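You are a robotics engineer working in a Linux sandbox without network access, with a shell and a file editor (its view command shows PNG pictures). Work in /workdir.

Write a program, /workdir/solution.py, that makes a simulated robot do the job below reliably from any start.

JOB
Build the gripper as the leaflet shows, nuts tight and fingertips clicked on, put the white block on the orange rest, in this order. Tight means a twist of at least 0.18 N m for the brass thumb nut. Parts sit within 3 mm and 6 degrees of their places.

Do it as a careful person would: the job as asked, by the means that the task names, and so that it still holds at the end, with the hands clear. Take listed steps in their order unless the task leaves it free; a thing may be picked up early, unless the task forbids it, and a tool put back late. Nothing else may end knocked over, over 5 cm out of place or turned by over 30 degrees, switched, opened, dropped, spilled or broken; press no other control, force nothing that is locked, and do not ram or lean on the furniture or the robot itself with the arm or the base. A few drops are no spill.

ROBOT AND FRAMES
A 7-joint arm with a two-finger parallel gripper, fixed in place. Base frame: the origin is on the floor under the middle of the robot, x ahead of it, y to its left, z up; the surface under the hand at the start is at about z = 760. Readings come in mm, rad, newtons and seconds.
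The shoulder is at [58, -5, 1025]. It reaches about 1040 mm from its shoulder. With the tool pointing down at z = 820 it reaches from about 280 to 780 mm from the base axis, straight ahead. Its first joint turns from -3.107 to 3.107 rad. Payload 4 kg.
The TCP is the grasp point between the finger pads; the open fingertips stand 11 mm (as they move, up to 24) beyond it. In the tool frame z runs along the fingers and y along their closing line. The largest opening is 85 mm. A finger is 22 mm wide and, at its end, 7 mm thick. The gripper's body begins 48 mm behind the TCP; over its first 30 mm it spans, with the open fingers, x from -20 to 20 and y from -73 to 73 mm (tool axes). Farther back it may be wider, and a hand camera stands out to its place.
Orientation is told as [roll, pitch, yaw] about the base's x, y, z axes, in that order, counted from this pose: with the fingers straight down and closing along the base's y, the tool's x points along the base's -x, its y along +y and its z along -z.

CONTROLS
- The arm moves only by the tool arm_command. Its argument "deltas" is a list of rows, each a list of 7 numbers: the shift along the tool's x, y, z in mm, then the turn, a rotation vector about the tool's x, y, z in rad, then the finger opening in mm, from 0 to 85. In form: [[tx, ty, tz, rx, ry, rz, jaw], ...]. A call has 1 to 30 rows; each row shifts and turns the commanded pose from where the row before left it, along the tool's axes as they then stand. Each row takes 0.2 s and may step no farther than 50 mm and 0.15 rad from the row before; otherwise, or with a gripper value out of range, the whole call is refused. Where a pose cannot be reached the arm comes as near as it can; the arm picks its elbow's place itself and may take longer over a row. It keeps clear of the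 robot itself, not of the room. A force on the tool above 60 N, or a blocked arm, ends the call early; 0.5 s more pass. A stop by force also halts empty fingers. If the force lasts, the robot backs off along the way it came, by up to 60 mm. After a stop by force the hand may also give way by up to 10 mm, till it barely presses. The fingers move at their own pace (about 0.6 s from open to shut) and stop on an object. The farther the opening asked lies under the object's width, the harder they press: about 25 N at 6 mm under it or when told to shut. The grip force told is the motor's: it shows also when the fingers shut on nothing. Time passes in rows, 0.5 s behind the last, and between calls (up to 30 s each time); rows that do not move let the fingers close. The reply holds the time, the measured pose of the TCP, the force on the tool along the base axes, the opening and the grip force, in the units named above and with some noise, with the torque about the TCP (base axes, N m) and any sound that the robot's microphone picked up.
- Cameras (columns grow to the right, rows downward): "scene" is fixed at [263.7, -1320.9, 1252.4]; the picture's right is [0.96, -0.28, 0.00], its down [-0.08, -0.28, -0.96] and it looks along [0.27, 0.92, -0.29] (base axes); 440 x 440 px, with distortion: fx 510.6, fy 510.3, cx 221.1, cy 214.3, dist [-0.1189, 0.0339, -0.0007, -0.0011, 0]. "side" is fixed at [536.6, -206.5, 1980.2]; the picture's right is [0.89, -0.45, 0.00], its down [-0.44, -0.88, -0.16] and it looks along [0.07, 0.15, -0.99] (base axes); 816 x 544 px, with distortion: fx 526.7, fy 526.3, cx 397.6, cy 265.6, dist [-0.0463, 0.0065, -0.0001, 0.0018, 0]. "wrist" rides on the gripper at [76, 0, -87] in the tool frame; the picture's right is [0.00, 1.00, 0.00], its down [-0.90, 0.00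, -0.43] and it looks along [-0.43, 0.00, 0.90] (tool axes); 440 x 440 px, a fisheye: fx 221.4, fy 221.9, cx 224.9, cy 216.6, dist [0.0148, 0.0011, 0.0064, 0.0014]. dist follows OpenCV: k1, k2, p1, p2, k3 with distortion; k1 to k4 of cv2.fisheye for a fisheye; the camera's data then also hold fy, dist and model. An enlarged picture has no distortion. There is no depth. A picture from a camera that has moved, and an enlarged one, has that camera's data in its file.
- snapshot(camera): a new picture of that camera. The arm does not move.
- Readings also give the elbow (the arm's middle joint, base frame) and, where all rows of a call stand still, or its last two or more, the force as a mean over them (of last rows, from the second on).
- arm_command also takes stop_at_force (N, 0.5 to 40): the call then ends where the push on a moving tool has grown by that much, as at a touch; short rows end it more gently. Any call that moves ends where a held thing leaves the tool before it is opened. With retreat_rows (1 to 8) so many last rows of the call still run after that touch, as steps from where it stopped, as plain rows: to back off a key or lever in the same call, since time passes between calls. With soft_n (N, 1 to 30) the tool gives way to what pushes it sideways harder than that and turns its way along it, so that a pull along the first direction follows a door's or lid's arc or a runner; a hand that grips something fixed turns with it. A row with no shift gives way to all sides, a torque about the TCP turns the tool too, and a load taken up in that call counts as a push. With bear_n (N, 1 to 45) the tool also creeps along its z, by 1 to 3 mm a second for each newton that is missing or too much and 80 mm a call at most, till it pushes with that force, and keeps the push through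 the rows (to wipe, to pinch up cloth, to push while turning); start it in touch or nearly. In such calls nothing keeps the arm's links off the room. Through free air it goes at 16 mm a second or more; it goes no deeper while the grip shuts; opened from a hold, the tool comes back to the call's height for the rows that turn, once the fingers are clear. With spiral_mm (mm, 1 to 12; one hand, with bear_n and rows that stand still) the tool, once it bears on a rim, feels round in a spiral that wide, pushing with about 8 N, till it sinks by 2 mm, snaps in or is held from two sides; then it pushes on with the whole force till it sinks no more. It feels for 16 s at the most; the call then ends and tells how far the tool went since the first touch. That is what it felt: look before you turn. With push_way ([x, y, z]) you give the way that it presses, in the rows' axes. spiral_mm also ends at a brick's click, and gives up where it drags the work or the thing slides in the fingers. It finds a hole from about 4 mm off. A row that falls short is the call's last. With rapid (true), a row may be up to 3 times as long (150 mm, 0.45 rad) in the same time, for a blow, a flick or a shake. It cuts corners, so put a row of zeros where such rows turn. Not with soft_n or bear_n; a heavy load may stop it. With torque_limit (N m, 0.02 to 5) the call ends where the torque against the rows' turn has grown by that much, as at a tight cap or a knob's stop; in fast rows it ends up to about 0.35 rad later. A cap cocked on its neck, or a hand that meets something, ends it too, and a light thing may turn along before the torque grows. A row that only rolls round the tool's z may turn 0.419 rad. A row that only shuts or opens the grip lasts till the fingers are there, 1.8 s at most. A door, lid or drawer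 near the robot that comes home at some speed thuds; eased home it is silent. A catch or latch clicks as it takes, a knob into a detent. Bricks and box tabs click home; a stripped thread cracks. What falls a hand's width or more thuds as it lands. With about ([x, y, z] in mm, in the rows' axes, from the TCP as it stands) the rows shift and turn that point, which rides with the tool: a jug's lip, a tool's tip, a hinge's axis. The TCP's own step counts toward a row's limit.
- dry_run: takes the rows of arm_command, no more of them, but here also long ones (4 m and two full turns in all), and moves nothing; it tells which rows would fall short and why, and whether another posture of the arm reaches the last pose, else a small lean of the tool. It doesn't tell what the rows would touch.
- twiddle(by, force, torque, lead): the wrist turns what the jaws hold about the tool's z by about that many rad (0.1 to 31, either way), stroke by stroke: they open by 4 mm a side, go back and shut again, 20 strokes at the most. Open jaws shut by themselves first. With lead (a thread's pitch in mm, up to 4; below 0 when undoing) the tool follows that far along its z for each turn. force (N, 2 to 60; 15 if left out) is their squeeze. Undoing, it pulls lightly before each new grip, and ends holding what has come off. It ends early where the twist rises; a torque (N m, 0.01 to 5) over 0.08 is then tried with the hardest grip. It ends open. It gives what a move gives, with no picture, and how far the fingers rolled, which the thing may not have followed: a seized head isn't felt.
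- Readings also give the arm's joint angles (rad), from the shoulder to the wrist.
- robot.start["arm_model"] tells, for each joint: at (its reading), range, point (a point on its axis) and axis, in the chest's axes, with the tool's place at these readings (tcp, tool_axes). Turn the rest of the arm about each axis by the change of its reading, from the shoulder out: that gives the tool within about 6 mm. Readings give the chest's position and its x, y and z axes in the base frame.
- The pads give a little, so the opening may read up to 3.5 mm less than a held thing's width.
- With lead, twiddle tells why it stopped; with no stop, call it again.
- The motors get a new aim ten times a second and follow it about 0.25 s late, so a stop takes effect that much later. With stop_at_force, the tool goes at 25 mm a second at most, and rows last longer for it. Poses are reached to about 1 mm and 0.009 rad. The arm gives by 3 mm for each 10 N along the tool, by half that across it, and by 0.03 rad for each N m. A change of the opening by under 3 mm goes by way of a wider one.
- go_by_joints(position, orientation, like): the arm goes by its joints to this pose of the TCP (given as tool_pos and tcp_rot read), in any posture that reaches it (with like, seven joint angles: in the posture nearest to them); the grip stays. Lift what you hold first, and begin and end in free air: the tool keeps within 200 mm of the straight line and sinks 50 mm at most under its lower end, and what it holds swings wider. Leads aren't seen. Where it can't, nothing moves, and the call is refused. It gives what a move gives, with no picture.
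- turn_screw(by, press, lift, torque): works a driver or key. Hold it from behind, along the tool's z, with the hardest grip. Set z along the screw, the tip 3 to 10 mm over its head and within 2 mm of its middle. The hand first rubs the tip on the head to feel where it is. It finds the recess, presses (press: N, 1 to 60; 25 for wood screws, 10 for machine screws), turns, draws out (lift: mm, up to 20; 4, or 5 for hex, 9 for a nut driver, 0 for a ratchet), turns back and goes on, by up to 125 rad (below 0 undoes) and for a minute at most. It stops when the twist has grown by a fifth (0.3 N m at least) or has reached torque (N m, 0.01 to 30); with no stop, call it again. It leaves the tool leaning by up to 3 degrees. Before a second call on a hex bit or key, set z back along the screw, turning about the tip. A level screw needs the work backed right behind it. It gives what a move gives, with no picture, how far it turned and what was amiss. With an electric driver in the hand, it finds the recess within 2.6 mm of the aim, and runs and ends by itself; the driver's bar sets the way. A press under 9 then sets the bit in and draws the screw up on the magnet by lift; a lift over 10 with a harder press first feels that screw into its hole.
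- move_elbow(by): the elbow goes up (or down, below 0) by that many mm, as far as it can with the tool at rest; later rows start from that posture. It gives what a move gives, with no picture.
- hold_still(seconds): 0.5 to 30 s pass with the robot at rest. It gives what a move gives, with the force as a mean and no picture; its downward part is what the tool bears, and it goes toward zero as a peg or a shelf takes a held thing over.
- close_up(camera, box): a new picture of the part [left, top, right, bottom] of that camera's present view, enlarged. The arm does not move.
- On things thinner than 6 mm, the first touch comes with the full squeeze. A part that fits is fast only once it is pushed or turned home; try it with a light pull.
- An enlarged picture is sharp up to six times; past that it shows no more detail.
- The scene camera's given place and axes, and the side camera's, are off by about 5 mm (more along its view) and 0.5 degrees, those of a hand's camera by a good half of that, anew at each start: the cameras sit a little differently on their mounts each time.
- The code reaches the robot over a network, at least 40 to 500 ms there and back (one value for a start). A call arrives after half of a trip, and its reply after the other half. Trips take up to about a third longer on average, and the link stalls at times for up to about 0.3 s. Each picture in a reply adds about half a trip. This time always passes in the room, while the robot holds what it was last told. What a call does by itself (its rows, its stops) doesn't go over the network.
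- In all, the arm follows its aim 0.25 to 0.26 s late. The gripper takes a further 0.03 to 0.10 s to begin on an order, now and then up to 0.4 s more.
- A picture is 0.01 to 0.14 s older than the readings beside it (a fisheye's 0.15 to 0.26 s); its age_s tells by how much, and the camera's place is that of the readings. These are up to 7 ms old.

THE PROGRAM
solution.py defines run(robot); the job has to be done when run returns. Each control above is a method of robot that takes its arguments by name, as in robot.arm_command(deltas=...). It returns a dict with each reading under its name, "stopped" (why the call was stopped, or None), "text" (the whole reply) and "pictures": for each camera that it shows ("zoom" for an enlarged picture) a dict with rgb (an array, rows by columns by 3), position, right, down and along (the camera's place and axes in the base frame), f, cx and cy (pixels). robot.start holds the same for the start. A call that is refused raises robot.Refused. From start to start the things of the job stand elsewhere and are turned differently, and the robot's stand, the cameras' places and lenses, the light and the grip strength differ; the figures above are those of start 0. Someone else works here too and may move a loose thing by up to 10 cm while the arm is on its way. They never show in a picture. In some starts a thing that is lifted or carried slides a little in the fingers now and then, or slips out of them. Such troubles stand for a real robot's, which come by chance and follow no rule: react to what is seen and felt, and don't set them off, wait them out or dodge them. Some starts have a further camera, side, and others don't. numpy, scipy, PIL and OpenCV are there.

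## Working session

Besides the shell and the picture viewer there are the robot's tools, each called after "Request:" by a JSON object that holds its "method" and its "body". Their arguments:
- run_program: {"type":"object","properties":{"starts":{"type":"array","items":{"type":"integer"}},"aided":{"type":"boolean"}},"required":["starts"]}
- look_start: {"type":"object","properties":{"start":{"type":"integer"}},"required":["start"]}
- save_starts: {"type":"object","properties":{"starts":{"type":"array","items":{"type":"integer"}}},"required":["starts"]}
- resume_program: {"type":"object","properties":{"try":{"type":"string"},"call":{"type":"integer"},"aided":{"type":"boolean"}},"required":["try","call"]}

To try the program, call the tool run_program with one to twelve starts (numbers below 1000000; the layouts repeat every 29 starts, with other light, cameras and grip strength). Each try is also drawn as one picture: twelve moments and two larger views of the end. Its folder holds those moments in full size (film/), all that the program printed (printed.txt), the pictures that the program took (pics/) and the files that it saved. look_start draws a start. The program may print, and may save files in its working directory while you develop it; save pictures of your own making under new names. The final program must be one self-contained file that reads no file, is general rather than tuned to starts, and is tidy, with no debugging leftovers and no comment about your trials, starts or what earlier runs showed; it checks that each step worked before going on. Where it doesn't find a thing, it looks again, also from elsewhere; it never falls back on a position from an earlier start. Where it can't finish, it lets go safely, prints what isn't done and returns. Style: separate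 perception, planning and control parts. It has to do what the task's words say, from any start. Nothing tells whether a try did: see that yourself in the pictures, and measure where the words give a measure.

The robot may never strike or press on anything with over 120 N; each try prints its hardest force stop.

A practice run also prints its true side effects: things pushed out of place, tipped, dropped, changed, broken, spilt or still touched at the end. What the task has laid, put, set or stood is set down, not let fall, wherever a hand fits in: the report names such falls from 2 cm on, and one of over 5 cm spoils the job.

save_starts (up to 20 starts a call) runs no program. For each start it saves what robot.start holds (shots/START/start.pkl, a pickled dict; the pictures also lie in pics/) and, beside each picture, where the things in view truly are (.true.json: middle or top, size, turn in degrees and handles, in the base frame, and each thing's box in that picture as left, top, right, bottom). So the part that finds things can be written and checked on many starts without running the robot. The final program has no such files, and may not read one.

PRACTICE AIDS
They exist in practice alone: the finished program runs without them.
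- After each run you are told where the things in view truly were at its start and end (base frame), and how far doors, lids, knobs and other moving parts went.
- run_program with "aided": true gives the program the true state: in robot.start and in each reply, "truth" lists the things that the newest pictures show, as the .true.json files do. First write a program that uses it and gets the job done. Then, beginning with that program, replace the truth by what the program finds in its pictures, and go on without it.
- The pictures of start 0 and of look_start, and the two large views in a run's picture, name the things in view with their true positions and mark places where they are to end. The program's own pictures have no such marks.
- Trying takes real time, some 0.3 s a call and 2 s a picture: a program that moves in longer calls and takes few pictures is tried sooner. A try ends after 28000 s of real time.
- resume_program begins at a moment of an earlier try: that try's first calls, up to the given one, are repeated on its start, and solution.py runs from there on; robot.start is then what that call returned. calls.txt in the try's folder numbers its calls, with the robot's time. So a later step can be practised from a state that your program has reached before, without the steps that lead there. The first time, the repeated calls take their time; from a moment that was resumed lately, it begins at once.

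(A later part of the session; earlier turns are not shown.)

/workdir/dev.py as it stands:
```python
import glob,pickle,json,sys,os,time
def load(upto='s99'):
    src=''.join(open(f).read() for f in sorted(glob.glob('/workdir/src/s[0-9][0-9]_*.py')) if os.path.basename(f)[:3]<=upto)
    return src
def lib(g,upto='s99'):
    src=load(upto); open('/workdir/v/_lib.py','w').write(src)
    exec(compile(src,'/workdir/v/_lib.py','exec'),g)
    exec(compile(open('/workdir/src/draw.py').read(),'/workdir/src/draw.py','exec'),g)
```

```bash
cd /workdir; cat src/s00_head.py src/s10_solid.py src/s15_shapes.py
```

```text
"""Builds the gripper of the leaflet on its jig and lays the white block on the orange rest.

The file has five parts: geometry helpers, the shapes of the parts, perception (fitting those
shapes to the hand camera's pictures), planning (reach, clearance, grasps) and control.
Lengths are in mm, angles in rad, poses are 4 x 4 matrices in the base frame.
"""
import itertools
from collections import namedtuple
from functools import lru_cache, partial

import cv2
import numpy as np
from scipy.spatial.transform import Rotation

# ======================================================================================
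# Geometry helpers
# ======================================================================================

X, Y, Z = np.eye(3)
DEG = np.pi / 180


def turn(vector):
    """Rotation matrix of a rotation vector."""
    return cv2.Rodrigues(np.asarray(vector, float))[0]


def turn_vector(rotation):
    """Rotation vector of a rotation matrix."""
    return Rotation.from_matrix(rotation[:3, :3]).as_rotvec()


def pose(place=(0, 0, 0), rotation=None):
    out = np.eye(4)
    out[:3, 3] = place
    if rotation is not None:
        out[:3, :3] = rotation
    return out


def flat_pose(x, y, z, yaw=0.0):
    return pose((x, y, z), turn(Z * yaw))


def inverse(frame):
    return pose(-frame[:3, :3].T @ frame[:3, 3], frame[:3, :3].T)


def apply(frame, points):
    return np.asarray(points, float) @ frame[:3, :3].T + frame[:3, 3]


def shifted(frame, offset):
    """The frame moved by an offset that is given in base axes."""
    return pose(frame[:3, 3] + offset, frame[:3, :3])


def turned_about(frame, vector, pivot):
    """The frame turned by a rotation vector (base axes) about a point."""
    rotation = turn(vector)
    return pose(pivot + rotation @ (frame[:3, 3] - pivot), rotation @ frame[:3, :3])


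def length(vector):
    return float(np.linalg.norm(vector))


def dot(a, b):
    return np.sum(a * b, axis=-1)


def unit(vector):
    vector = np.asarray(vector, float)
    return vector / np.maximum(np.linalg.norm(vector, axis=-1, keepdims=True), 1e-9)


def wrap(angle):
    return (angle + np.pi) % (2 * np.pi) - np.pi


def heading(vector):
    return float(np.arctan2(vector[1], vector[0]))


def angle_between(a, b):
    return float(np.arccos(np.clip(unit(a) @ unit(b), -1, 1)))


def shortest_turn(a, b):
    """Rotation vector that brings direction a to direction b."""
    axis = np.cross(a, b)
    if length(axis) < 1e-9:
        axis = np.cross(a, X if abs(unit(a)[0]) < 0.9 else Y)
    return unit(axis) * angle_between(a, b)


def axes_along(z_axis, x_hint):
    """Right-handed axes with the given z and with x as near to the hint as can be."""
    z_axis = unit(z_axis)
    y_axis = unit(np.cross(z_axis, x_hint))
    return np.column_stack([np.cross(y_axis, z_axis), y_axis, z_axis])


# ======================================================================================
# Shapes
# ======================================================================================

def arc(x, y, radius, start, end):
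    """Points on a circle from one angle to another (degrees)."""
    angles = np.radians(np.linspace(start, end, int(np.ceil(abs(end - start) / 12.01)) + 1))
    return [(x + radius * np.cos(a), y + radius * np.sin(a)) for a in angles]


def circle(x, y, radius):
    return arc(x, y, radius, 0, 360)[:-1]


def rectangle(x0, x1, y0, y1):
    return [(x0, y0), (x1, y0), (x1, y1), (x0, y1)]


def mirrored(outline):
    return [(x, -y) for x, y in outline[::-1]]


class Solid:
    """A rigid shape made of upright prisms and cones.

    It keeps points along its edges, each with the edge's direction and the normals of the two
    faces that meet there, and a voxel grid that tells what the shape hides.
    """

    def __init__(self, spacing=1.5, voxel=0.5):
        self.spacing, self.voxel = spacing, voxel
        self.pieces, self.faces, self._rows = [], [], []

    def _add(self, points, tangents, normals_a, normals_b, crease, weight):
        columns = np.broadcast_arrays(points, tangents, normals_a, normals_b)
        tags = np.broadcast_to([crease, weight], (len(points), 2))
        self._rows.append(np.hstack(columns + (tags,)))

    def rim(self, outline, z, facing, weight=1.0):
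        """The edge round a face that looks up (1) or down (-1), or a painted line round the walls (0).

        The outline runs anticlockwise round the material.
        """
        corners = np.array(outline, float)
        sides = np.roll(corners, -1, 0) - corners
        lengths = np.linalg.norm(sides, axis=1)
        ends = np.cumsum(lengths)
        count = max(12, int(ends[-1] / self.spacing))
        along = (np.arange(count) + 0.5) * ends[-1] / count
        side = np.searchsorted(ends, along)
        share = 1 - (ends[side] - along) / lengths[side]
        points = np.c_[corners[side] + share[:, None] * sides[side], np.full(count, z)]
        tangents = np.c_[unit(sides[side]), np.zeros(count)]
        outward = np.cross(tangents, Z)
        self._add(points, tangents, Z * facing if facing else outward, outward, True, weight)
        return self

    def prism(self, outline, z0, z1, holes=(), top=1.0, bottom=0.6, walls=1.0, upper=None):
        """An extruded outline (tapering to upper, if given); the weights tell how clear its edges are."""
        low = np.c_[np.array(outline, float), np.full(len(outline), z0)]
        high = np.c_[np.array(upper or outline, float), np.full(len(outline), z1)]
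        for ring, z, facing, weight in ((high, z1, 1, top), (low, z0, -1, bottom)):
            if weight:
                self.rim(ring[:, :2], z, facing, weight)
                for hole in holes:
                    self.rim(hole[::-1], z, facing, weight)
        after = unit(np.cross(np.roll(low, -1, 0) - low, high - low))
        before = np.roll(after, 1, 0)
        crease = np.sum(after * before, axis=1) < np.cos(28 * DEG)
        convex = np.cross(before, after)[:, 2] > 0
        count = max(1, int((z1 - z0) / self.spacing))
        for share in (np.arange(count) + 0.5) / count if walls else ():
            for is_crease in (True, False):
                keep = convex & (crease == is_crease)
                if keep.any():
                    self._add((low + share * (high - low))[keep], unit(high - low)[keep],
                              before[keep], after[keep], is_crease, walls)
        quads = np.stack([low, np.roll(low, -1, 0), np.roll(high, -1, 0), high], axis=1)
        self.faces += [(high, Z), (low, -Z), *zip(quads, after)]
        self.pieces.append(((low[:, :2] + high[:, :2]) / 2, z0, z1, holes))
        return self

    def pin(self, x, y, radius, z0, z1, taper=0.0, tip_radius=None, foot=0.0):
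        """An upright round pin, whose last part may taper."""
        shank = circle(x, y, radius)
        self.prism(shank, z0, z1 - taper, top=0.0 if taper else 1.0, bottom=foot)
        if taper:
            self.prism(shank, z1 - taper, z1, bottom=0, upper=circle(x, y, tip_radius))
        return self

    def done(self):
        rows = np.vstack(self._rows)
        self.points, self.tangents, self.normals_a, self.normals_b = np.split(rows[:, :12], 4, axis=1)
        self.crease, self.weights = rows[:, 12] > 0, rows[:, 13]
        self.corners = np.vstack([np.c_[outline, np.full(len(outline), z)]
                                  for outline, z0, z1, _ in self.pieces for z in (z0, z1)])
        self.low, self.high = self.corners.min(0), self.corners.max(0)
        self.centre = (self.low + self.high) / 2
        self.radius = float(np.linalg.norm(self.corners - self.centre, axis=1).max())
        self._grid = None
        return self

    def grid(self):
        """Voxels that lie well inside the shape, with an empty border."""
        if self._grid is None:
            size = np.ceil((self.high - self.low) / self.voxel).astype(int) + 3
            self._grid = np.zeros(size, bool)
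            for outline, z0, z1, _ in self.pieces:
                mask = np.zeros(size[:2], np.uint8)
                cells = (outline - self.low[:2]) / self.voxel + 1
                cv2.fillPoly(mask, [np.round(cells[:, ::-1] * 16).astype(np.int32)], 1, shift=4)
                mask = cv2.erode(mask, np.ones((3, 3), np.uint8)) > 0
                first, last = (np.array([z0, z1]) - self.low[2]) / self.voxel + 1
                self._grid[mask, int(np.ceil(first + 0.5)):int(np.floor(last + 0.5))] = True
        return self._grid

    def contains(self, points):
        grid = self.grid()
        cells = np.clip(np.rint((points - self.low) / self.voxel + 1), 0, np.array(grid.shape) - 1).astype(int)
        return grid[cells[..., 0], cells[..., 1], cells[..., 2]]

    def hides(self, points, eye):
        """Which of the points (in the shape's frame) the shape hides from the eye."""
        rays = unit(eye - points) + 1e-9
        to_low, to_high = (self.low - points) / rays, (self.high - points) / rays
        enter = np.maximum(np.minimum(to_low, to_high).max(1), 2 * self.voxel)
        leave = np.minimum(np.maximum(to_low, to_high).min(1), np.linalg.norm(eye - points, axis=1))
        hidden = leave > enter
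        if hidden.any():
            span = (leave - enter)[hidden]
            steps = enter[hidden, None] + span[:, None] * np.linspace(0, 1, int(min(60, span.max() / 1.2)) + 2)
            hidden[hidden] = self.contains(points[hidden, None] + steps[..., None] * rays[hidden, None]).any(1)
        return hidden

    def edges_seen_from(self, eye):
        """Indices of the edge points that show from the eye, and which of them are outline."""
        rays = unit(eye - self.points)
        front_a = np.sum(self.normals_a * rays, axis=1) > 0
        front_b = np.sum(self.normals_b * rays, axis=1) > 0
        outline = front_a != front_b
        across = np.abs(np.sum(self.tangents * rays, axis=1)) < 0.96
        index = np.flatnonzero((outline | (front_a & front_b & self.crease)) & across)
        index = index[~self.hides(self.points[index], eye)]
        return index, outline[index]


ARM_LENGTH, ARM_ANGLE = 55.0, 40 * DEG
GEAR_AXIS, LINK_AXIS, STUD, TAB = (-73.0, 18.0), (-41.0, 9.0), (-121.0, 37.0), (57.0, 29.0)
PLATE_Z, ARM_Z, FINGER_Z, DECK_Z, STUD_TOP = 40.0, 52.0, 60.0, 68.0, 85.0
REST_MIDDLE, REST_SIZE = np.array([82.0, 0.0, DECK_Z]), (122.0, 30.8)


def jig_shape():
    """The empty jig: origin under its middle, x toward the orange rest."""
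    jig = Solid(spacing=2.5, voxel=1.0)
    jig.prism(rectangle(-144.8, 145.2, -75, 75), 0, 8, top=0.5, bottom=0, walls=0)
    jig.rim(rectangle(-138.5, -72, -71.7, -60.3), 8, 1)
    half = [(-29, 18.2), (-58.5, 49)] + arc(-128, 44, 5, 90, 180)
    jig.prism(half + mirrored(half), PLATE_Z - 3, PLATE_Z, [rectangle(-103.8, -62.2, 7.35, 28.65)], walls=0)
    jig.prism(rectangle(21.2, 143, -15.4, 15.4), DECK_Z - 4, DECK_Z, top=0.7)
    for side in (1, -1):
        jig.pin(STUD[0], side * STUD[1], 3, PLATE_Z, STUD_TOP, 1.2, 2.0)
        jig.pin(TAB[0], side * TAB[1], 7, 8, FINGER_Z)
        for x, y in (GEAR_AXIS, LINK_AXIS):
            if (x, y * side) != GEAR_AXIS:
                jig.pin(x, side * y, 5.1, PLATE_Z, ARM_Z).pin(x, side * y, 3, ARM_Z, 65, 3, 1.6)
            along_arm = flat_pose(x, side * y, 0, side * ARM_ANGLE)

            def across(y0, y1):
                corners = np.c_[rectangle(49.6, 60, *sorted((y0, y1))), np.zeros(4)]
                return [tuple(corner[:2]) for corner in apply(along_arm, corners)]

            jig.prism(across(-11.2, 11.2), 8, ARM_Z, top=0.4, bottom=0.4, walls=0.6)
            for ear in (1, -1):
                jig.prism(across(ear * 6.5, ear * 11.2), ARM_Z, 58.2, top=0.3, bottom=0, walls=0,
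                          upper=across(ear * 10.8, ear * 11.6))
    return jig.done()


def servo_shape():
    body = rectangle(-29.8, 9.8, -9.8, 9.8)
    servo = Solid().prism(body, 0, 36, bottom=1).rim(body, 9.1, 0).rim(body, 20.3, 0)
    servo.prism(rectangle(-36.9, -29.8, -9, 9), 26, 28.5).prism(rectangle(9.8, 17, -9, 9), 26, 28.5)
    return servo.pin(0, 0, 5.5, 36, 38.2).pin(0, 0, 2.95, 38.2, 45.7, 1.7, 1.8).done()


def gear_arm_shape(teeth):
    root = 15.4
    angle = neck = np.degrees(np.arcsin(6.5 / root))
    outline = arc(ARM_LENGTH, 0, 6.5, -90, 90)
    for tooth in teeth:
        flank = [(15.34, -1.4, 0), (17.8, -1.07, 0), (19.73, -0.43, 0), (19.73, 0.43, 0), (17.8, 1.07, 0)]
        outline += arc(0, 0, root, angle, tooth - 5.2)[:-1]
        outline += [tuple(corner[:2]) for corner in apply(flat_pose(0, 0, 0, tooth * DEG), flank)]
        angle = tooth + 5.2
    outline += arc(0, 0, root, angle, 360 - neck)
    arm = Solid().prism(outline, 0, 8, [circle(0, 0, 3.35)], bottom=0.5, walls=0.4)
    return arm.pin(ARM_LENGTH, 0, 3, 8, 21, 3, 1.6).done()


def link_shape():
    link = Solid().prism(arc(ARM_LENGTH, 0, 6.5, -90, 90) + arc(0, 0, 6.5, 90, 270), 0, 8, [circle(0, 0, 3.45)])
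    return link.pin(ARM_LENGTH, 0, 3, 8, 21, 3, 1.6).done()


def finger_shape(side):
    outline = (arc(0, 0, 7.5, 74.3, 254.3) + [(29, -16), (64, -31.85)]
               + arc(97.7, -24.35, 7.5, -90, 90) + [(67.4, -16.85), (34.2, -1.7)])
    finger = Solid().prism(outline if side > 0 else mirrored(outline), 0, 7.8,
                           [circle(0, 0, 3.55), circle(32, -9 * side, 3.55)])
    y = -24.35 * side
    tab = rectangle(80.8, 94.9, y - 2.8, y + 2.8)
    finger.prism(tab, 7.8, 15, top=0.5, bottom=0)
    return finger.prism(tab, 15, 16.8, bottom=0, walls=0, upper=rectangle(82, 93.7, y - 2.1, y + 2.1)).done()


def spacer_shape():
    return Solid(spacing=1.0).prism(circle(0, 0, 8), 0.2, 19.8, [circle(0, 0, 3.45)], bottom=1).done()


def cover_shape():
    half = arc(34.9, 12.7, 5, 0, 76) + [(3, 26), (-37.5, 26)] + arc(-48, 37, 10.5, 0, 180)
    holes = [circle(x, y * side, radius) for side in (1, -1)
             for x, y, radius in ((-48, 37, 3.5), (0, 18, 3.8), (32, 9, 3.8))]
    return Solid(spacing=2.0).prism(half + mirrored(half), 0.1, 7.9, holes, bottom=1).done()


def nut_shape():
    bore = [circle(0, 0, 3.35)]
    nut = Solid(spacing=1.0).prism(circle(0, 0, 12.78), 4, 15, bore, bottom=1)
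    return nut.prism(circle(0, 0, 7), 0, 4, bore, top=0, bottom=1).done()


def fingertip_shape():
    return Solid(spacing=1.0).prism(rectangle(-15, 15, -10.85, 10.85), 0.1, 16.9, bottom=1).done()


def block_shape():
    return Solid(spacing=2.5).prism(rectangle(-58.5, 58.5, -12, 12), 0, 16).done()


def slab_shape(length_x, length_y, height):
    """A board or box that lies on the table."""
    outline = rectangle(-length_x / 2, length_x / 2, -length_y / 2, length_y / 2)
    return Solid(spacing=5.0, voxel=2.0).prism(outline, 0, height, bottom=0, walls=0).done()


JIG = jig_shape()


# The robot's own hand

WRIST_LENGTH, UPPER_ARM, FOREARM = 309.5, 421.0, 314.0
CAMERA_IN_TOOL = pose((76.2, 0, -85.5), axes_along((-0.43, 0, 0.903), Y))
DOWN = np.diag([-1.0, 1.0, -1.0])
PAD_WIDTH, PAD_LENGTH, WIDEST = 22.0, 37.5, 85.0


def tip_reach(opening):
    """How far the fingertips stand beyond the TCP."""
    return np.sqrt(57.15 ** 2 - (opening / 2 - 5.5) ** 2) - 32.95


def hand_boxes(opening, closed_to=None):
    """The hand as boxes (low corner, high corner) in the tool frame; the first two are the pads.

    With closed_to, the pads' boxes reach as far down as the pads come on their way to that width.
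    """
    half, tip = opening / 2, tip_reach(opening)
    lowest = tip if closed_to is None else max(tip, tip_reach(closed_to))
    one_side = [((-11, half, tip - PAD_LENGTH), (11, half + 7, lowest)),
                ((-11, half + 7, tip - PAD_LENGTH), (11, half + 13, tip - 6)),
                ((-14, half, tip - 55), (14, half + 30, tip - PAD_LENGTH)),
                ((-20, min(half, 12), -95), (20, max(63, half + 32), tip - 55))]
    boxes = []
    for (x0, y0, z0), (x1, y1, z1) in one_side:
        boxes += [((x0, y0, z0), (x1, y1, z1)), ((x0, -y1, z0), (x1, -y0, z1))]
    boxes += [((-20, -40, -97), (20, 40, -48)), ((-40, -40, -WRIST_LENGTH - 45), (40, 40, -97)),
              ((40, -15, -122), (98, 15, -80)), ((35, -49, -166), (78, 49, -126)), ((-55, -18, -124), (-30, 18, -79))]
    return np.array(boxes, float)


@lru_cache(maxsize=None)
def hand_shape(opening):
    """What of the hand can stand in the hand camera's way (opening in whole mm)."""
    hand = Solid(spacing=50.0, voxel=1.0)
    for low, high in hand_boxes(opening)[:9] + [[-1.5], [1.5]]:
        hand.prism(rectangle(low[0], high[0], low[1], high[1]), max(low[2], -70), high[2], walls=0)
    return hand.done()
```

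```bash
cd /workdir; cat src/s20_view.py src/s25_bench.py
```

```text
# ======================================================================================
# Perception: pictures and the fit of a shape to their edges
# ======================================================================================

def camera_pose(picture):
    axes = np.column_stack([picture["right"], picture["down"], picture["along"]])
    return pose(picture["position"], Rotation.from_matrix(axes).as_matrix())


class View:
    """An enlarged (pinhole) picture with its camera's pose, and what stood in its way."""

    def __init__(self, picture, mount=None, blockers=()):
        self.rgb = np.ascontiguousarray(picture["rgb"])
        self.f, self.middle = picture["f"], np.array([picture["cx"], picture["cy"]], float)
        self.told = camera_pose(picture)
        self.frame = self.told if mount is None else self.told @ mount
        self.blockers = list(blockers)
        self._slopes = None

    @property
    def eye(self):
        return self.frame[:3, 3]

    def project(self, points):
        local = (np.asarray(points, float) - self.eye) @ self.frame[:3, :3]
        return self.middle + self.f * local[..., :2] / np.maximum(local[..., 2:], 1e-3)

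    def ray(self, pixel):
        return unit(self.frame[:3, :3] @ np.r_[(np.asarray(pixel) - self.middle) / self.f, 1.0])

    def shows(self, pixels, margin=2):
        size = np.array(self.rgb.shape[1::-1])
        return np.all((pixels > margin) & (pixels < size - 1 - margin), axis=-1)

    def blocked(self, points):
        hidden = np.zeros(len(points), bool)
        for solid, frame in self.blockers:
            back = inverse(frame)
            hidden |= solid.hides(apply(back, points), apply(back, self.eye))
        return hidden

    def pixel_size(self, point):
        return float((point - self.eye) @ self.frame[:3, 2]) / self.f

    def slopes(self):
        """Colour gradients along columns and rows, and the local brightness."""
        if self._slopes is None:
            smooth = cv2.GaussianBlur(self.rgb.astype(np.float32), (0, 0), 0.9)
            self._slopes = (cv2.Sobel(smooth, -1, 1, 0, scale=0.125), cv2.Sobel(smooth, -1, 0, 1, scale=0.125),
                            cv2.blur(smooth.mean(2), (7, 7)))
        return self._slopes


def sample(image, pixels):
    pixels = pixels.astype(np.float32)
    return cv2.remap(image, pixels[..., 0], pixels[..., 1], cv2.INTER_LINEAR, borderMode=cv2.BORDER_REPLICATE)


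Matches = namedtuple("Matches", "index points pixels normals offsets strength weights")


def match_edges(view, solid, frame, reach, limit=450):
    """For the shape's visible edge points, the likeliest picture edge within reach (pixels)."""
    index, outline = solid.edges_seen_from(apply(inverse(frame), view.eye))
    every = len(index) // limit + 1
    index, outline = index[::every], outline[::every]
    points = apply(frame, solid.points[index])
    pixels = view.project(points)
    keep = view.shows(pixels, 3)
    keep[keep] = ~view.blocked(points[keep])
    if keep.sum() < 5:
        return None
    index, outline, points, pixels = index[keep], outline[keep], points[keep], pixels[keep]
    tangents = unit(view.project(points + 0.1 * solid.tangents[index] @ frame[:3, :3].T) - pixels)
    normals = np.c_[-tangents[:, 1], tangents[:, 0]]
    steps = np.arange(-np.ceil(reach) - 1, np.ceil(reach) + 1.1)
    line = pixels[:, None] + steps[:, None] * normals[:, None]
    by_column, by_row, brightness = view.slopes()
    along_line = [line + shift * tangents[:, None] for shift in (-1.5, 0, 1.5)]
    slope_u = sum(sample(by_column, spot) for spot in along_line) / 3
    slope_v = sum(sample(by_row, spot) for spot in along_line) / 3
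    n_u, n_v = normals[:, 0, None, None], normals[:, 1, None, None]
    across = np.sqrt(np.mean((slope_u * n_u + slope_v * n_v) ** 2, axis=2))
    lengthwise = np.sqrt(np.mean((slope_v * n_u - slope_u * n_v) ** 2, axis=2))
    left, mid, right = across[:, :-2], across[:, 1:-1], across[:, 2:]
    contrast = ((across - 1.2 * lengthwise - 0.25) / (sample(brightness, line) + 40))[:, 1:-1]
    strength = np.where((mid > left) & (mid >= right), np.maximum(contrast, 0), 0)
    strength = strength / (strength + 0.015)
    offsets = steps[1:-1] + 0.5 * (left - right) / np.minimum(left - 2 * mid + right, -1e-6) * (strength > 0)
    best = np.argmax(strength ** 2 * np.exp(-1.5 * (offsets / reach) ** 2), axis=1)
    rows = np.arange(len(index))
    weights = solid.weights[index] * np.where(outline, 1.0, 0.7)
    return Matches(index, points, pixels, normals, offsets[rows, best], strength[rows, best], weights)


def pixel_pull(view, matches):
    """How each match's offset changes as its point moves in the base frame (pixels per mm)."""
    local = (matches.points - view.eye) @ view.frame[:3, :3]
    depth = local[:, 2:]
    inward = -np.sum(matches.normals * local[:, :2], axis=1, keepdims=True) / depth
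    return (view.f / depth * np.c_[matches.normals, inward]) @ view.frame[:3, :3].T


def robust_step(jacobian, offsets, weights, scale, stiffness, strain):
    """Least-squares step that plays down outliers, with springs toward the expected values."""
    step = np.zeros(jacobian.shape[1])
    for narrowing in (1.5, 1.0, 0.7):
        rest = (offsets - jacobian @ step) / (scale * narrowing)
        weighted = jacobian.T * (weights / (1 + rest ** 2) ** 2)
        step = np.linalg.solve(weighted @ jacobian + stiffness + 1e-3 * np.eye(len(step)),
                               weighted @ offsets - stiffness @ strain)
    return step


def support(views, solid, frame, tolerance=1.2):
    """Share (0 to 1) of the shape's visible edges that the pictures bear out."""
    found = total = 0.0
    for view in views:
        matches = match_edges(view, solid, frame, 2 * tolerance)
        if matches is not None:
            found += np.sum(matches.weights * matches.strength * np.exp(-0.5 * (matches.offsets / tolerance) ** 2))
            total += matches.weights.sum()
    return found / total if total > 12 else 0.0


def fit_pose(views, solid, frame, reach=4.0, expected=None, springs=None, rounds=9):
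    """Moves the shape from a first guess (good to about reach mm) onto the pictures' edges.

    springs is a 6 x 6 stiffness (shift of the shape's centre, then turn, in base axes) that
    draws the result toward the expected pose.
    """
    expected = frame if expected is None else expected
    springs = np.zeros((6, 6)) if springs is None else springs
    damping = np.diag([0.3] * 3 + [0.3 * solid.radius ** 2] * 3)
    for progress in np.minimum(np.linspace(0, 1.25, rounds), 1):
        centre = apply(frame, solid.centre)
        rows, offsets, weights, scales = [], [], [], []
        for view in views:
            pixels = max(2.0, reach / view.pixel_size(centre)) ** (1 - progress) * 2.0 ** progress
            matches = match_edges(view, solid, frame, pixels)
            if matches is not None:
                pull = pixel_pull(view, matches)
                rows.append(np.c_[pull, np.cross(matches.points - centre, pull)])
                offsets.append(matches.offsets)
                weights.append(matches.weights * matches.strength ** 2)
                scales.append(np.full(len(pull), 0.6 * pixels))
        if not rows:
            break
        strain = np.r_[centre - apply(expected, solid.centre), turn_vector(frame[:3, :3] @ expected[:3, :3].T)]
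        strain = np.linalg.solve(springs + damping, springs @ strain)
        step = robust_step(np.vstack(rows), np.concatenate(offsets), np.concatenate(weights),
                           np.concatenate(scales), springs + damping, strain)
        frame = shifted(turned_about(frame, step[3:], centre), step[:3])
    return frame


# ======================================================================================
# Perception: the jig and the camera's mount
# ======================================================================================

def lens_pixels(picture, points):
    """Where points show in a whole (distorted) picture."""
    local = apply(inverse(camera_pose(picture)), np.atleast_2d(points))
    dist, off_axis = np.asarray(picture["dist"], float), np.maximum(np.hypot(local[:, 0], local[:, 1]), 1e-9)
    if picture["model"] == "fisheye":
        angle = np.arctan2(off_axis, local[:, 2])
        spread = angle * np.polyval(np.r_[dist[::-1], 1], angle ** 2)
    else:
        slope = off_axis / np.maximum(local[:, 2], 1e-3)
        spread = slope * np.polyval([dist[4], dist[1], dist[0], 1], np.minimum(slope ** 2, 2.0))
    scale = np.array([picture["f"], picture["fy"]]) * (spread / off_axis)[:, None]
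    return np.array([picture["cx"], picture["cy"]]) + scale * local[:, :2]


class Chart:
    """A level, rectangular piece of the room, divided into square cells."""

    def __init__(self, frame, half_x, half_y, cell):
        self.frame, self.half, self.cell = frame, np.array([half_x, half_y], float), cell
        columns, rows = np.meshgrid(*(np.arange(int(2 * half / cell) + 1) for half in self.half))
        self.points = self.places(np.dstack([columns, rows]))

    def places(self, cells):
        flat = np.asarray(cells, float) * self.cell - self.half
        return apply(self.frame, np.concatenate([flat, np.zeros_like(flat[..., :1])], axis=-1))

    def cells(self, points):
        return (apply(inverse(self.frame), points)[..., :2] + self.half) / self.cell

    def painted(self, rgb, project):
        """The chart in the colours of a picture (black outside it), given how points map to its pixels."""
        pixels = project(self.points.reshape(-1, 3)).reshape(*self.points.shape[:2], 2)
        pixels = np.clip(pixels, -10, 5000).astype(np.float32)
        return cv2.remap(np.ascontiguousarray(rgb), pixels[..., 0], pixels[..., 1], cv2.INTER_LINEAR)

    def rectangles(self, mask):
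        """The mask's patches as (frame with x along the longer side, length, width, fill)."""
        found = []
        for contour in cv2.findContours(mask.astype(np.uint8), cv2.RETR_EXTERNAL, cv2.CHAIN_APPROX_SIMPLE)[0]:
            if len(contour) < 4:
                continue
            corners = self.places(cv2.boxPoints(cv2.minAreaRect(contour)))
            sides = sorted([corners[1] - corners[0], corners[2] - corners[1]], key=length)
            fill = cv2.contourArea(contour) * self.cell ** 2 / max(length(sides[0]) * length(sides[1]), 1.0)
            found.append((flat_pose(*corners.mean(0), heading(sides[1])),
                          length(sides[1]) + self.cell, length(sides[0]) + self.cell, fill))
        return found


def hue_saturation_value(rgb):
    """Hue in degrees, saturation and value from 0 to 1."""
    return cv2.split(cv2.cvtColor(rgb.astype(np.float32) / 255, cv2.COLOR_RGB2HSV))


def orange_rests(rgb, project, table_z):
    """Where a picture shows something like the orange rest: (misfit, frame), best first."""
    chart = Chart(flat_pose(300, 0, table_z + DECK_Z), 550, 850, 2.0)
    hue, saturation, value = hue_saturation_value(chart.painted(rgb, project))
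    found = []
    for least_saturation in (0.55, 0.35):
        orange = (hue > 10) & (hue < 45) & (saturation > least_saturation) & (value > 0.45)
        for frame, long_side, short_side, fill in chart.rectangles(orange):
            misfit = abs(long_side - REST_SIZE[0]) / 20 + abs(short_side - REST_SIZE[1]) / 14 + max(0, 0.8 - fill) * 5
            if misfit < 2:
                found.append((misfit + 0.55 - least_saturation, frame))
    return sorted(found, key=lambda entry: entry[0])


def level_springs(hold_height):
    """Springs for fit_pose that keep a thing level, and maybe at its height."""
    return np.diag([0, 0, 1e5 if hold_height else 0, 1e9, 1e9, 0])


def fit_jig_roughly(views, rest):
    """The jig's pose and its support, from where the orange rest seems to be."""
    fits = []
    for yaw in (0, np.pi):
        guess = rest @ flat_pose(0, 0, 0, yaw) @ pose(-REST_MIDDLE)
        for offset in ((0, 0, 0), (12, 0, 0), (-12, 0, 0), (0, 12, 0), (0, -12, 0)):
            frame = fit_pose(views, JIG, guess @ pose(offset), 12, springs=level_springs(False), rounds=12)
            fits.append((support(views, JIG, frame), frame))
            if fits[-1][0] > 0.45:
                return fits[-1]
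    return max(fits, key=lambda fit: fit[0])


def calibrate(views, jig, hold_height):
    """Fits the camera's true seat on the hand, and the jig's pose, to pictures from several sides."""
    mount = inverse(views[0].told) @ views[0].frame
    springs = np.diag(np.r_[np.diag(level_springs(hold_height)), [2.0] * 3, [5e5] * 3])
    for reach in (14, 12, 10, 8, 6, 5, 4, 3, 2.5, 2, 2, 2):
        rows, offsets, weights = [], [], []
        for view in views:
            view.frame = view.told @ mount
            matches = match_edges(view, JIG, jig, reach, limit=1200)
            if matches is None:
                continue
            pull = pixel_pull(view, matches)
            camera_pull, local = pull @ view.frame[:3, :3], apply(inverse(view.frame), matches.points)
            rows.append(np.c_[pull, np.cross(matches.points - jig[:3, 3], pull),
                              -camera_pull, -np.cross(local, camera_pull)])
            offsets.append(matches.offsets)
            weights.append(matches.weights * matches.strength ** 2)
        strain = np.r_[np.zeros(6), mount[:3, 3], turn_vector(mount)]
        step = robust_step(np.vstack(rows), np.concatenate(offsets), np.concatenate(weights),
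                           0.6 * reach, springs, strain)
        jig = shifted(turned_about(jig, step[3:6], jig[:3, 3]), step[:3])
        mount = mount @ pose(step[6:9], turn(step[9:]))
    for view in views:
        view.frame = view.told @ mount
    return mount, jig
```

```bash
cd /workdir; cat src/s50_reach.py src/s70_arm.py; cat v/collect.py; cat v/data.py v/dev.py src/draw.py; cat mk py
```

```text
# ======================================================================================
# Planning: reach and paths
# ======================================================================================

def yaw_of(tool):
    """The tool's turn about the vertical, with its lean taken out (0: closing along the base's y)."""
    return np.arctan2(-tool[..., 1, 0] - tool[..., 0, 1], tool[..., 1, 1] - tool[..., 0, 0])


def lean_of(tool):
    return np.arccos(np.clip(-tool[..., 2, 2], -1, 1))


class Reach:
    """What the arm can reach with its elbow straight up."""

    def __init__(self, start):
        self.shoulder = np.array(start["chest position"], float) + np.r_[start["arm_model"]["point"][0][:2], 0]

    def azimuth(self, point):
        return np.arctan2(point[..., 1] - self.shoulder[1], point[..., 0] - self.shoulder[0])

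    def distance(self, point):
        return length((point - self.shoulder)[:2])

    def easy_yaw(self, point):
        """The tool's yaw that leaves the last joint in the middle of its range."""
        return self.azimuth(point) + np.pi

    def _wrist(self, tool):
        return tool[..., :3, 3] - WRIST_LENGTH * tool[..., :3, 2] - self.shoulder

    def joints(self, tool):
        """Approximate joint angles for a tool pose, or for a stack of them."""
        wrist = self._wrist(tool)
        span, azimuth = np.linalg.norm(wrist, axis=-1), np.arctan2(wrist[..., 1], wrist[..., 0])
        elbow = np.arccos(np.clip((span ** 2 - UPPER_ARM ** 2 - FOREARM ** 2) / (2 * UPPER_ARM * FOREARM), -1, 1))
        upper = (np.arccos(wrist[..., 2] / span)
                 - np.arctan2(FOREARM * np.sin(elbow), UPPER_ARM + FOREARM * np.cos(elbow)))
        left = unit(np.cross(Z, wrist))
        forearm = np.cross(left, Z) * np.sin(upper + elbow)[..., None] + Z * np.cos(upper + elbow)[..., None]
        hinge = np.cross(forearm, tool[..., :3, 2]) + 0.02 * left
        side = np.where(dot(hinge, left) < 0, -1, 1)
        hinge = hinge * side[..., None]
        return np.stack([azimuth, upper, 0 * span, elbow,
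                         np.arctan2(dot(hinge, np.cross(left, forearm)), dot(hinge, left)),
                         side * np.arccos(np.clip(dot(forearm, tool[..., :3, 2]), -1, 1)),
                         np.arctan2(dot(hinge, tool[..., :3, 0]), -dot(hinge, tool[..., :3, 1]))], axis=-1)

    def tool(self, joints):
        """The tool's pose for given joint angles."""
        frame = pose(self.shoulder)
        chain = ((Z, 0), (Y, UPPER_ARM), (-Z, 0), (Y, FOREARM), (-Z, 0), (Y, WRIST_LENGTH), (-Z, 0))
        for angle, (axis, link) in zip(joints, chain):
            frame = frame @ pose(rotation=turn(axis * angle)) @ pose(Z * link)
        return frame @ flat_pose(0, 0, 0, np.pi)

    def strain(self, tool):
        """0 for an easy pose, growing toward the joints' ends, infinite beyond them. Takes stacks of poses."""
        wrist, joints = self._wrist(tool), np.abs(self.joints(tool))
        span = np.linalg.norm(wrist, axis=-1)
        margins = np.stack([(728 - span) / 25, (span - 250) / 30, (1.98 - joints[..., 5]) / 0.15,
                            (2.92 - joints[..., 6]) / 0.5, (np.hypot(wrist[..., 0], wrist[..., 1]) - 150) / 50])
        cost = np.sum(np.clip(1 - margins, 0, 1) ** 2, axis=0) + np.clip(1 - joints[..., 5] / 0.35, 0, 1)
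        return np.where(margins.min(0) < 0, np.inf, cost)

    def sweep(self, joints, goal):
        """The tool's poses on the way to a goal when all joints turn evenly."""
        return np.array([self.tool(between) for between in np.linspace(joints, self.joints(goal), 25)])

    def viewpoints(self, target, seen_at, yaw):
        """Tool poses that have the target at a place in the tool's frame, the easiest and nearest to yaw first."""
        azimuth = self.azimuth(target)
        leans = [turn(turn(Z * azimuth) @ Y * lean * DEG) for lean in range(-50, 31, 5)]
        rotations = np.array([lean @ turn(Z * (yaw + spin * DEG)) @ DOWN
                              for lean in leans for spin in range(0, 360, 15)])
        tools = np.tile(np.eye(4), (len(rotations), 1, 1))
        tools[:, :3, :3], tools[:, :3, 3] = rotations, target - rotations @ np.asarray(seen_at, float)
        cost = self.strain(tools) + 2.5 * lean_of(tools) + 0.4 * np.abs(wrap(yaw_of(tools) - yaw))
        return [tools[index] for index in np.argsort(cost) if np.isfinite(cost[index])]

# ======================================================================================
# Control: the arm and its camera
# ======================================================================================

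class Setback(Exception):
    """A step did not work out; the caller may try it another way."""


class Arm:
    """Moves the tool, and keeps track of the pose that it was last told to take."""

    def __init__(self, robot):
        self.robot, self.reading = robot, robot.start
        self.reach = Reach(robot.start)
        self.aim, self.jaw = self.pose, WIDEST

    @property
    def pose(self):
        return pose(self.reading["tool_pos"], Rotation.from_euler("xyz", self.reading["tcp_rot"]).as_matrix() @ DOWN)

    @property
    def width(self):
        return self.reading["width"]

    @property
    def force(self):
        return np.array(self.reading["contact_force"], float)

    def call(self, control, **arguments):
        self.reading = getattr(self.robot, control)(**arguments)
        return self.reading

    def rows(self, path, step=45.0, angle_step=0.14):
        rows, here = [], self.aim
        for goal in path:
            shift, spin = goal[:3, 3] - here[:3, 3], turn_vector(here[:3, :3].T @ goal[:3, :3])
            count = int(max(length(shift) / step, length(spin) / angle_step)) + 1
            for done in range(count):
                axes = here[:3, :3] @ turn(spin * done / count)
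                rows.append([*map(float, np.r_[axes.T @ shift, spin] / count), float(self.jaw)])
            here = goal
        return rows

    def still_rows(self, count):
        return [[0.0] * 6 + [float(self.jaw)]] * count

    def can_follow(self, path):
        rows = self.rows(path, 1000, 1.5)[:30]
        try:
            return "would fall short" not in self.robot.dry_run(deltas=rows)
        except self.robot.Refused:
            return False

    def follow(self, path, step=45.0, pause=0, **options):
        """Goes along the poses; tells whether it came to their end."""
        rows = self.rows(path, step) + self.still_rows(pause)
        for first in range(0, len(rows), 30):
            reply = self.call("arm_command", deltas=rows[first:first + 30], **options)
            if reply["stopped"] or any("out of reach" in key for key in reply):
                self.rest()
                return False
        self.aim = path[-1]
        return True

    def move(self, path, step=45.0, pause=0):
        if not self.follow(path, step, pause):
            raise Setback("the arm did not get where it was sent")

    def rest(self):
        """Lets the arm come to rest, and counts further moves from where it then stands."""
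        self.call("hold_still", seconds=0.5)
        self.aim = self.pose

    def set_jaw(self, opening):
        self.jaw = float(np.clip(opening, 0, WIDEST))
        self.call("arm_command", deltas=self.still_rows(1))

    def swing_to(self, goal):
        """Goes through free air by the joints, into the posture with the elbow up."""
        angles = Rotation.from_matrix(goal[:3, :3] @ DOWN).as_euler("xyz")
        try:
            reply = self.call("go_by_joints", position=goal[:3, 3].tolist(), orientation=angles.tolist(),
                              like=self.reach.joints(goal).tolist())
        except self.robot.Refused as refusal:
            raise Setback(f"the arm cannot go there ({refusal})") from refusal
        self.aim = goal
        if reply["stopped"]:
            self.rest()
            raise Setback("the arm was stopped on its way")


class Camera:
    """The hand camera."""

    def __init__(self, arm):
        self.arm, self.lens = arm, arm.robot.start["pictures"]["wrist"]
        self.mount = np.eye(4)
        self._seats = [inverse(arm.pose) @ camera_pose(self.lens)]

    @property
    def seat(self):
        """The camera's told pose in the tool's frame, averaged over all readings."""
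        seats = np.array(self._seats)
        return pose(seats[:, :3, 3].mean(0), Rotation.from_matrix(seats[:, :3, :3]).mean().as_matrix())

    def zoom(self, target, radius, blockers=()):
        """An enlarged picture of a ball round the target."""
        local = apply(inverse(self.arm.pose @ self.seat @ self.mount), target)
        ring = local + np.array(circle(0, 0, radius)) @ axes_along(local, X)[:, :2].T
        slopes = ring[:, :2] / np.maximum(ring[:, 2:], 0.3 * length(local))
        middle, half = (slopes.max(0) + slopes.min(0)) / 2, max(np.ptp(slopes, axis=0).max() / 2, 0.16)
        window = np.c_[middle + rectangle(-half, half, -half, half), np.ones(4)]
        corners = lens_pixels(self.lens, apply(camera_pose(self.lens), window))
        size = np.array(self.lens["rgb"].shape[1::-1])
        low = np.clip([corners[[0, 3], 0].max(), corners[:2, 1].max()], 0, size - 40)
        high = np.clip([corners[1:3, 0].min(), corners[2:, 1].min()], low + 40, size)
        picture = self.arm.robot.close_up(camera="wrist", box=np.rint(np.r_[low, high]).astype(int).tolist())
        self.reply = picture
        view = View(picture["pictures"]["zoom"], self.mount, blockers)
        self._seats.append(inverse(self.arm.pose) @ view.told)
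        view.tool = view.told @ inverse(self.seat)
        view.blockers.append((hand_shape(int(round(self.arm.width))), view.tool))
        return view
LOG=open('log.txt','w')
def print(*a): LOG.write(' '.join(map(str,a))+'\n'); LOG.flush()
TABLE_Z=760.; CAM=[]
def go(arm,tool,cruise):
    def up(t):
        t=shifted(t,Z*max(0,cruise-t[2,3]))
        while not np.isfinite(arm.reach.strain(t)) and arm.reach.distance(t[:3,3])>600: t=shifted(t,-5*unit(np.r_[(t[:3,3]-arm.reach.shoulder)[:2],0]))
        return t
    if arm.aim[2,3]<cruise-2: arm.move([up(arm.aim)])
    c0=arm.reading['clock']; j0=np.array(arm.reading['joint angles'])
    g=up(tool); arm.swing_to(g)
    e=inverse(g)@arm.pose
    print('swing %.1f s'%(arm.reading['clock']-c0),'dj %.2f'%np.abs(j0-arm.reading['joint angles']).max(),np.array(arm.reading['joint angles'])-arm.reach.joints(g),e[:3,3],turn_vector(e)/DEG)
    if length(g[:3,3]-tool[:3,3])>0.5: arm.move([tool],pause=1)
    else: arm.call('hold_still',seconds=0.5)
def goto_view(arm,target,seen_at,yaw,cruise):
    for tool in arm.reach.viewpoints(target,seen_at,yaw)[:40:3]:
        try: go(arm,tool,cruise); return tool
        except Setback as e: print('fail',e,tool[:3,3].round(),arm.reach.strain(tool))
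    raise Setback('no view')
def rec(v,arm,tag,out):
    r=dict(arm.reading,**CAM[0].reply)
    z=dict(r['pictures']['zoom']); z.update(tag=tag,tool=v.tool,truth=r.get('truth'),width=arm.width,joints=r['joint angles'],aim=arm.aim)
    out.append(z); return v
def setup(robot,out):
    arm=Arm(robot); cam=Camera(arm); CAM.append(cam); R=arm.reach
    guesses=sorted([(m+(0.5 if n=='scene' else 0),f) for n,p in robot.start['pictures'].items() for m,f in orange_rests(p['rgb'],partial(lens_pixels,p),TABLE_Z)],key=lambda e:e[0])
    c=guesses[0][1][:3,3]
    goto_view(arm,c,(40,0,250),R.azimuth(c)+np.pi,950)
    v=rec(cam.zoom(c,200),arm,'jig',out)
    rest=orange_rests(v.rgb,v.project,TABLE_Z)[0][1]
    sc,jig=fit_jig_roughly([v],rest); print('rough',sc,jig[:3,3],heading(jig[:3,0])/DEG)
    views=[]
    az=R.azimuth(jig[:3,3])
    for local,seen,spin,rad in (((-60,0,50),(90,0,110),-100,110),((-60,0,50),(0,0,85),-100,80),((50,0,60),(10,0,100),0,100),((50,0,60),(100,0,90),100,100),((-60,0,50),(0,0,85),100,80)):
        t=apply(jig,local)
        goto_view(arm,t,seen,az+np.pi+spin*DEG,890)
        views.append(rec(cam.zoom(t,rad),arm,'cal',out))
    mount,jig=calibrate(views,jig,False); cam.mount=mount
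    print('cal',jig[:3,3],heading(jig[:3,0])/DEG,mount[:3,3],turn_vector(mount)/DEG,[round(support([v],JIG,jig),2) for v in views])
    t=apply(jig,REST_MIDDLE)
    arm.jaw=0
    tool=pose(t+Z*(24+8),arm.aim[:3,:3]); go(arm,tool,880)
    arm.follow([shifted(tool,-Z*16)],step=1.5,stop_at_force=3)
    print('touch',arm.pose[2,3]-24-68,arm.force,arm.width)
    jig[2,3]=arm.pose[2,3]-24-68
    arm.move([shifted(arm.aim,Z*40)]); arm.jaw=85
    dz=jig[2,3]
    mount,jig=calibrate(views,jig,True); cam.mount=mount
    print('cal',jig[:3,3],heading(jig[:3,0])/DEG,mount[:3,3],turn_vector(mount)/DEG,[round(support([v],JIG,jig),2) for v in views])
    return arm,cam,jig
def run(robot):
    import time; t0=time.time()
    np.set_printoptions(precision=2,suppress=True,linewidth=200)
    out=[]; arm,cam,jig=setup(robot,out); R=arm.reach
    print([ (t['name'],t['centre'],t['yaw']) for t in robot.start['truth'] if 'jig' in t['name']], arm.reading['clock'])
    for x,y in ((-160,-90),(-480,-90),(-480,150),(-160,150),(160,150),(480,150),(480,-90),(160,-90)):
        t=apply(jig,(x,y,0)); goto_view(arm,t,(60,0,290),heading(jig[:3,1])+np.pi,980)
        rec(cam.zoom(t,195),arm,'tile',out)
    print('clock',arm.reading['clock'])
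    seen={}
    for z in [robot.start]+out:
        for t in z['truth']:
            if 'jig' in t['name']: continue
            c=np.array(t['centre'],float)
            if not any(k[0]==t['name'] and length(np.array(k[1])-c)<12 for k in seen): seen[(t['name'],tuple(c))]=t
    for (n,c),t in sorted(seen.items(),key=lambda e:R.azimuth(np.array(e[0][1]))):
        c=np.array(c); rad=0.5*length(t.get('size',(117,24,16)))+22
        cruise=930 if 'block' in n else 880
        try:
            tool=goto_view(arm,c,(110,-20,110),R.azimuth(c)+np.pi,cruise); rec(cam.zoom(c,rad),arm,('near',n,c),out)
            tool=goto_view(arm,c,(0,20,85),yaw_of(tool),0); rec(cam.zoom(c,rad),arm,('near',n,c),out)
        except Setback as e: print(n,c,e)
    pickle.dump(dict(shots=out,jig=jig,mount=cam.mount,seat=cam.seat,truth=list(seen.values())),open('shots.pkl','wb'))
    for z in out[::4]: print((inverse(z['tool'])@camera_pose(z))[:3,3],(inverse(z['aim'])@z['tool'])[:3,3],turn_vector(inverse(z['aim'])@z['tool'])/DEG,np.array(z['joints']))
    print('clock',arm.reading['clock'],time.time()-t0)
import glob,pickle,os
def datasets():
    out={}
    for f in sorted(glob.glob('/workdir/runs/*/shots.pkl')):
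        n=int(f.split('/')[-2][:3])
        if n<12: continue
        D=pickle.load(open(f,'rb'))
        if isinstance(D,dict): out[int(f.split('start')[-1].split('/')[0])]=D
    return out
def near(D):
    import numpy as np
    for t in D['truth']:
        zs=[z for z in D['shots'] if z['tag'][0]=='near' and z['tag'][1]==t['name'] and np.allclose(t['centre'],z['tag'][2])]
        if len(zs)==2: yield t,zs
def overlay(view,items,k=2,gamma=0.7,reach=2.5):
    im=(255*(view.rgb[...,::-1]/255.)**gamma).astype(np.uint8)
    im=cv2.resize(im,None,fx=k,fy=k,interpolation=cv2.INTER_CUBIC)
    for solid,frame in items:
        m=match_edges(view,solid,frame,reach,3000)
        if m is None: continue
        for p,o,s in zip(m.pixels,m.offsets,m.strength):
            c=(0,255,0) if s>0.25 and abs(o)<1.2 else (0,255,255) if s>0.25 else (0,0,255)
            q=((p+0.5)*k-0.5)
            cv2.circle(im,(int(q[0]*16),int(q[1]*16)),int(10 if k>1 else 6),c,-1,cv2.LINE_AA,4)
    return im
def sheet(ims,n,name):
    ims=list(ims); h=max(i.shape[0] for i in ims); w=max(i.shape[1] for i in ims)
    ims=[np.pad(i,((0,h-i.shape[0]),(0,w-i.shape[1]),(0,0))) for i in ims]
    while len(ims)%n: ims.append(np.zeros_like(ims[0]))
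    cv2.imwrite(name,np.vstack([np.hstack(ims[i:i+n]) for i in range(0,len(ims),n)]))
def label(im,t,y=14):
    cv2.putText(im,t,(4,y),0,0.45,(0,0,0),3); cv2.putText(im,t,(4,y),0,0.45,(255,255,255),1); return im
#!/bin/bash
# mk script.py : aided dev solution = lib + script ;  mk : final solution
cd /workdir
if [ -z "$1" ]; then cat src/s[0-9][0-9]_*.py > solution.py
else (cat src/s[0-9][0-9]_*.py; echo; echo "import pickle,sys,os,time"; cat src/draw.py "$@") > solution.py; fi
python -m py_compile solution.py && wc -l solution.py
#!/bin/bash
cd /workdir; PYTHONPATH=/workdir:$PYTHONPATH exec python "$@"cat: v/dev.py: No such file or directory
```

```bash
cd /workdir; cat dev.py v/pfit.py; ls runs; ls runs/*/ | head -60; nproc; free -m
```

```text
import glob,pickle,json,sys,os,time
def load(upto='s99'):
    src=''.join(open(f).read() for f in sorted(glob.glob('/workdir/src/s[0-9][0-9]_*.py')) if os.path.basename(f)[:3]<=upto)
    return src
def lib(g,upto='s99'):
    src=load(upto); open('/workdir/v/_lib.py','w').write(src)
    exec(compile(src,'/workdir/v/_lib.py','exec'),g)
    exec(compile(open('/workdir/src/draw.py').read(),'/workdir/src/draw.py','exec'),g)
import sys; sys.path.insert(0,'/workdir')
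import dev; from dev import *; dev.lib(globals(),'s20')
def delta(d): return pose(d[:3],turn(d[3:6]))
def pfit(shots,build,P,free,frame,mount,fit_mount=False,reaches=(12,8,6,4,3,2.5,2,2,2),flat=False,prior=0.3,verbose=True):
    P=dict(P)
    for reach in reaches:
        S=build(P); dS=[]
        for k in free:
            for e in (1e-4,-1e-4):
                S2=build(dict(P,**{k:P[k]+e}))
                if S2.points.shape==S.points.shape and np.abs(S2.points-S.points).max()<0.01: dS.append((S2.points-S.points)/e); break
            else: dS.append(np.zeros_like(S.points))
        rows=[];off=[];w=[]
        c=apply(frame,S.centre)
        for sh in shots:
            v=View(sh,mount); m=match_edges(v,S,frame,reach,1500)
            if m is None: continue
            pull=pixel_pull(v,m); pl=pull@v.frame[:3,:3]; loc=(m.points-v.eye)@v.frame[:3,:3]
            J=[pull,np.cross(m.points-c,pull),-pl*fit_mount,-np.cross(loc,pl)*fit_mount]+[np.sum(pull*(d[m.index]@frame[:3,:3].T),1)[:,None] for d in dS]
            rows.append(np.hstack(J)); off.append(m.offsets); w.append(m.weights*m.strength**2)
        J=np.vstack(rows);off=np.concatenate(off);w=np.concatenate(w)
        K=np.diag([.1]*3+[1e9 if flat else 100]*2+[100]+[1]*3+[1e4]*3+[prior]*len(free))
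        st=robust_step(J,off,w,0.6*reach,K,np.zeros(len(K)))
        frame=shifted(turned_about(frame,st[3:6],c),st[:3]); mount=mount@delta(st[6:12])
        for k,d in zip(free,st[12:]): P[k]+=d
    g=w>0.2
    if verbose:
        print('rms',np.sqrt(np.average(off**2,weights=w)).round(2),'good',g.mean().round(2),'pos',apply(frame,S.centre).round(2),'z0',frame[2,3].round(2),'rot',(Rotation.from_matrix(frame[:3,:3]).as_euler('xyz')/DEG).round(2))
        print('  ',{k:round(float(P[k]),2) for k in free})
        if fit_mount: print('   mount',mount[:3,3].round(2),turn_vector(mount).round(4))
    return P,frame,mount
003_start0
004_start0
005_start27
006_start27
007_start0
008_start0
009_start16
009_start19
010_start16
010_start19
011_start16
012_start16
013_start16
014_start0
014_start12
014_start15
014_start17
014_start19
014_start20
014_start22
014_start24
014_start4
014_start5
014_start6
014_start9
015_start1
015_start10
015_start11
015_start12
015_start15
015_start17
015_start2
015_start24
015_start3
015_start6
015_start7
015_start8
runs/003_start0/:
calls.txt
film.png
pics
printed.txt
solution.py

runs/004_start0/:
calls.txt
film.png
pics
printed.txt
solution.py

runs/005_start27/:
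calls.txt
film.png
printed.txt
shots.pkl
solution.py

runs/006_start27/:
calls.txt
film.png
printed.txt
solution.py

runs/007_start0/:
film.png
printed.txt
solution.py

runs/008_start0/:
calls.txt
film.png
printed.txt
shots.pkl
solution.py

runs/009_start16/:
calls.txt
film.png
printed.txt
solution.py

runs/009_start19/:
calls.txt
film.png
printed.txt
solution.py

runs/010_start16/:
calls.txt
film.png
printed.txt
solution.py

runs/010_start19/:
calls.txt
film.png
2
               total        used        free      shared  buff/cache   available
Mem:            3987         326        3370          13         512        3660
Swap:              0           0           0
```

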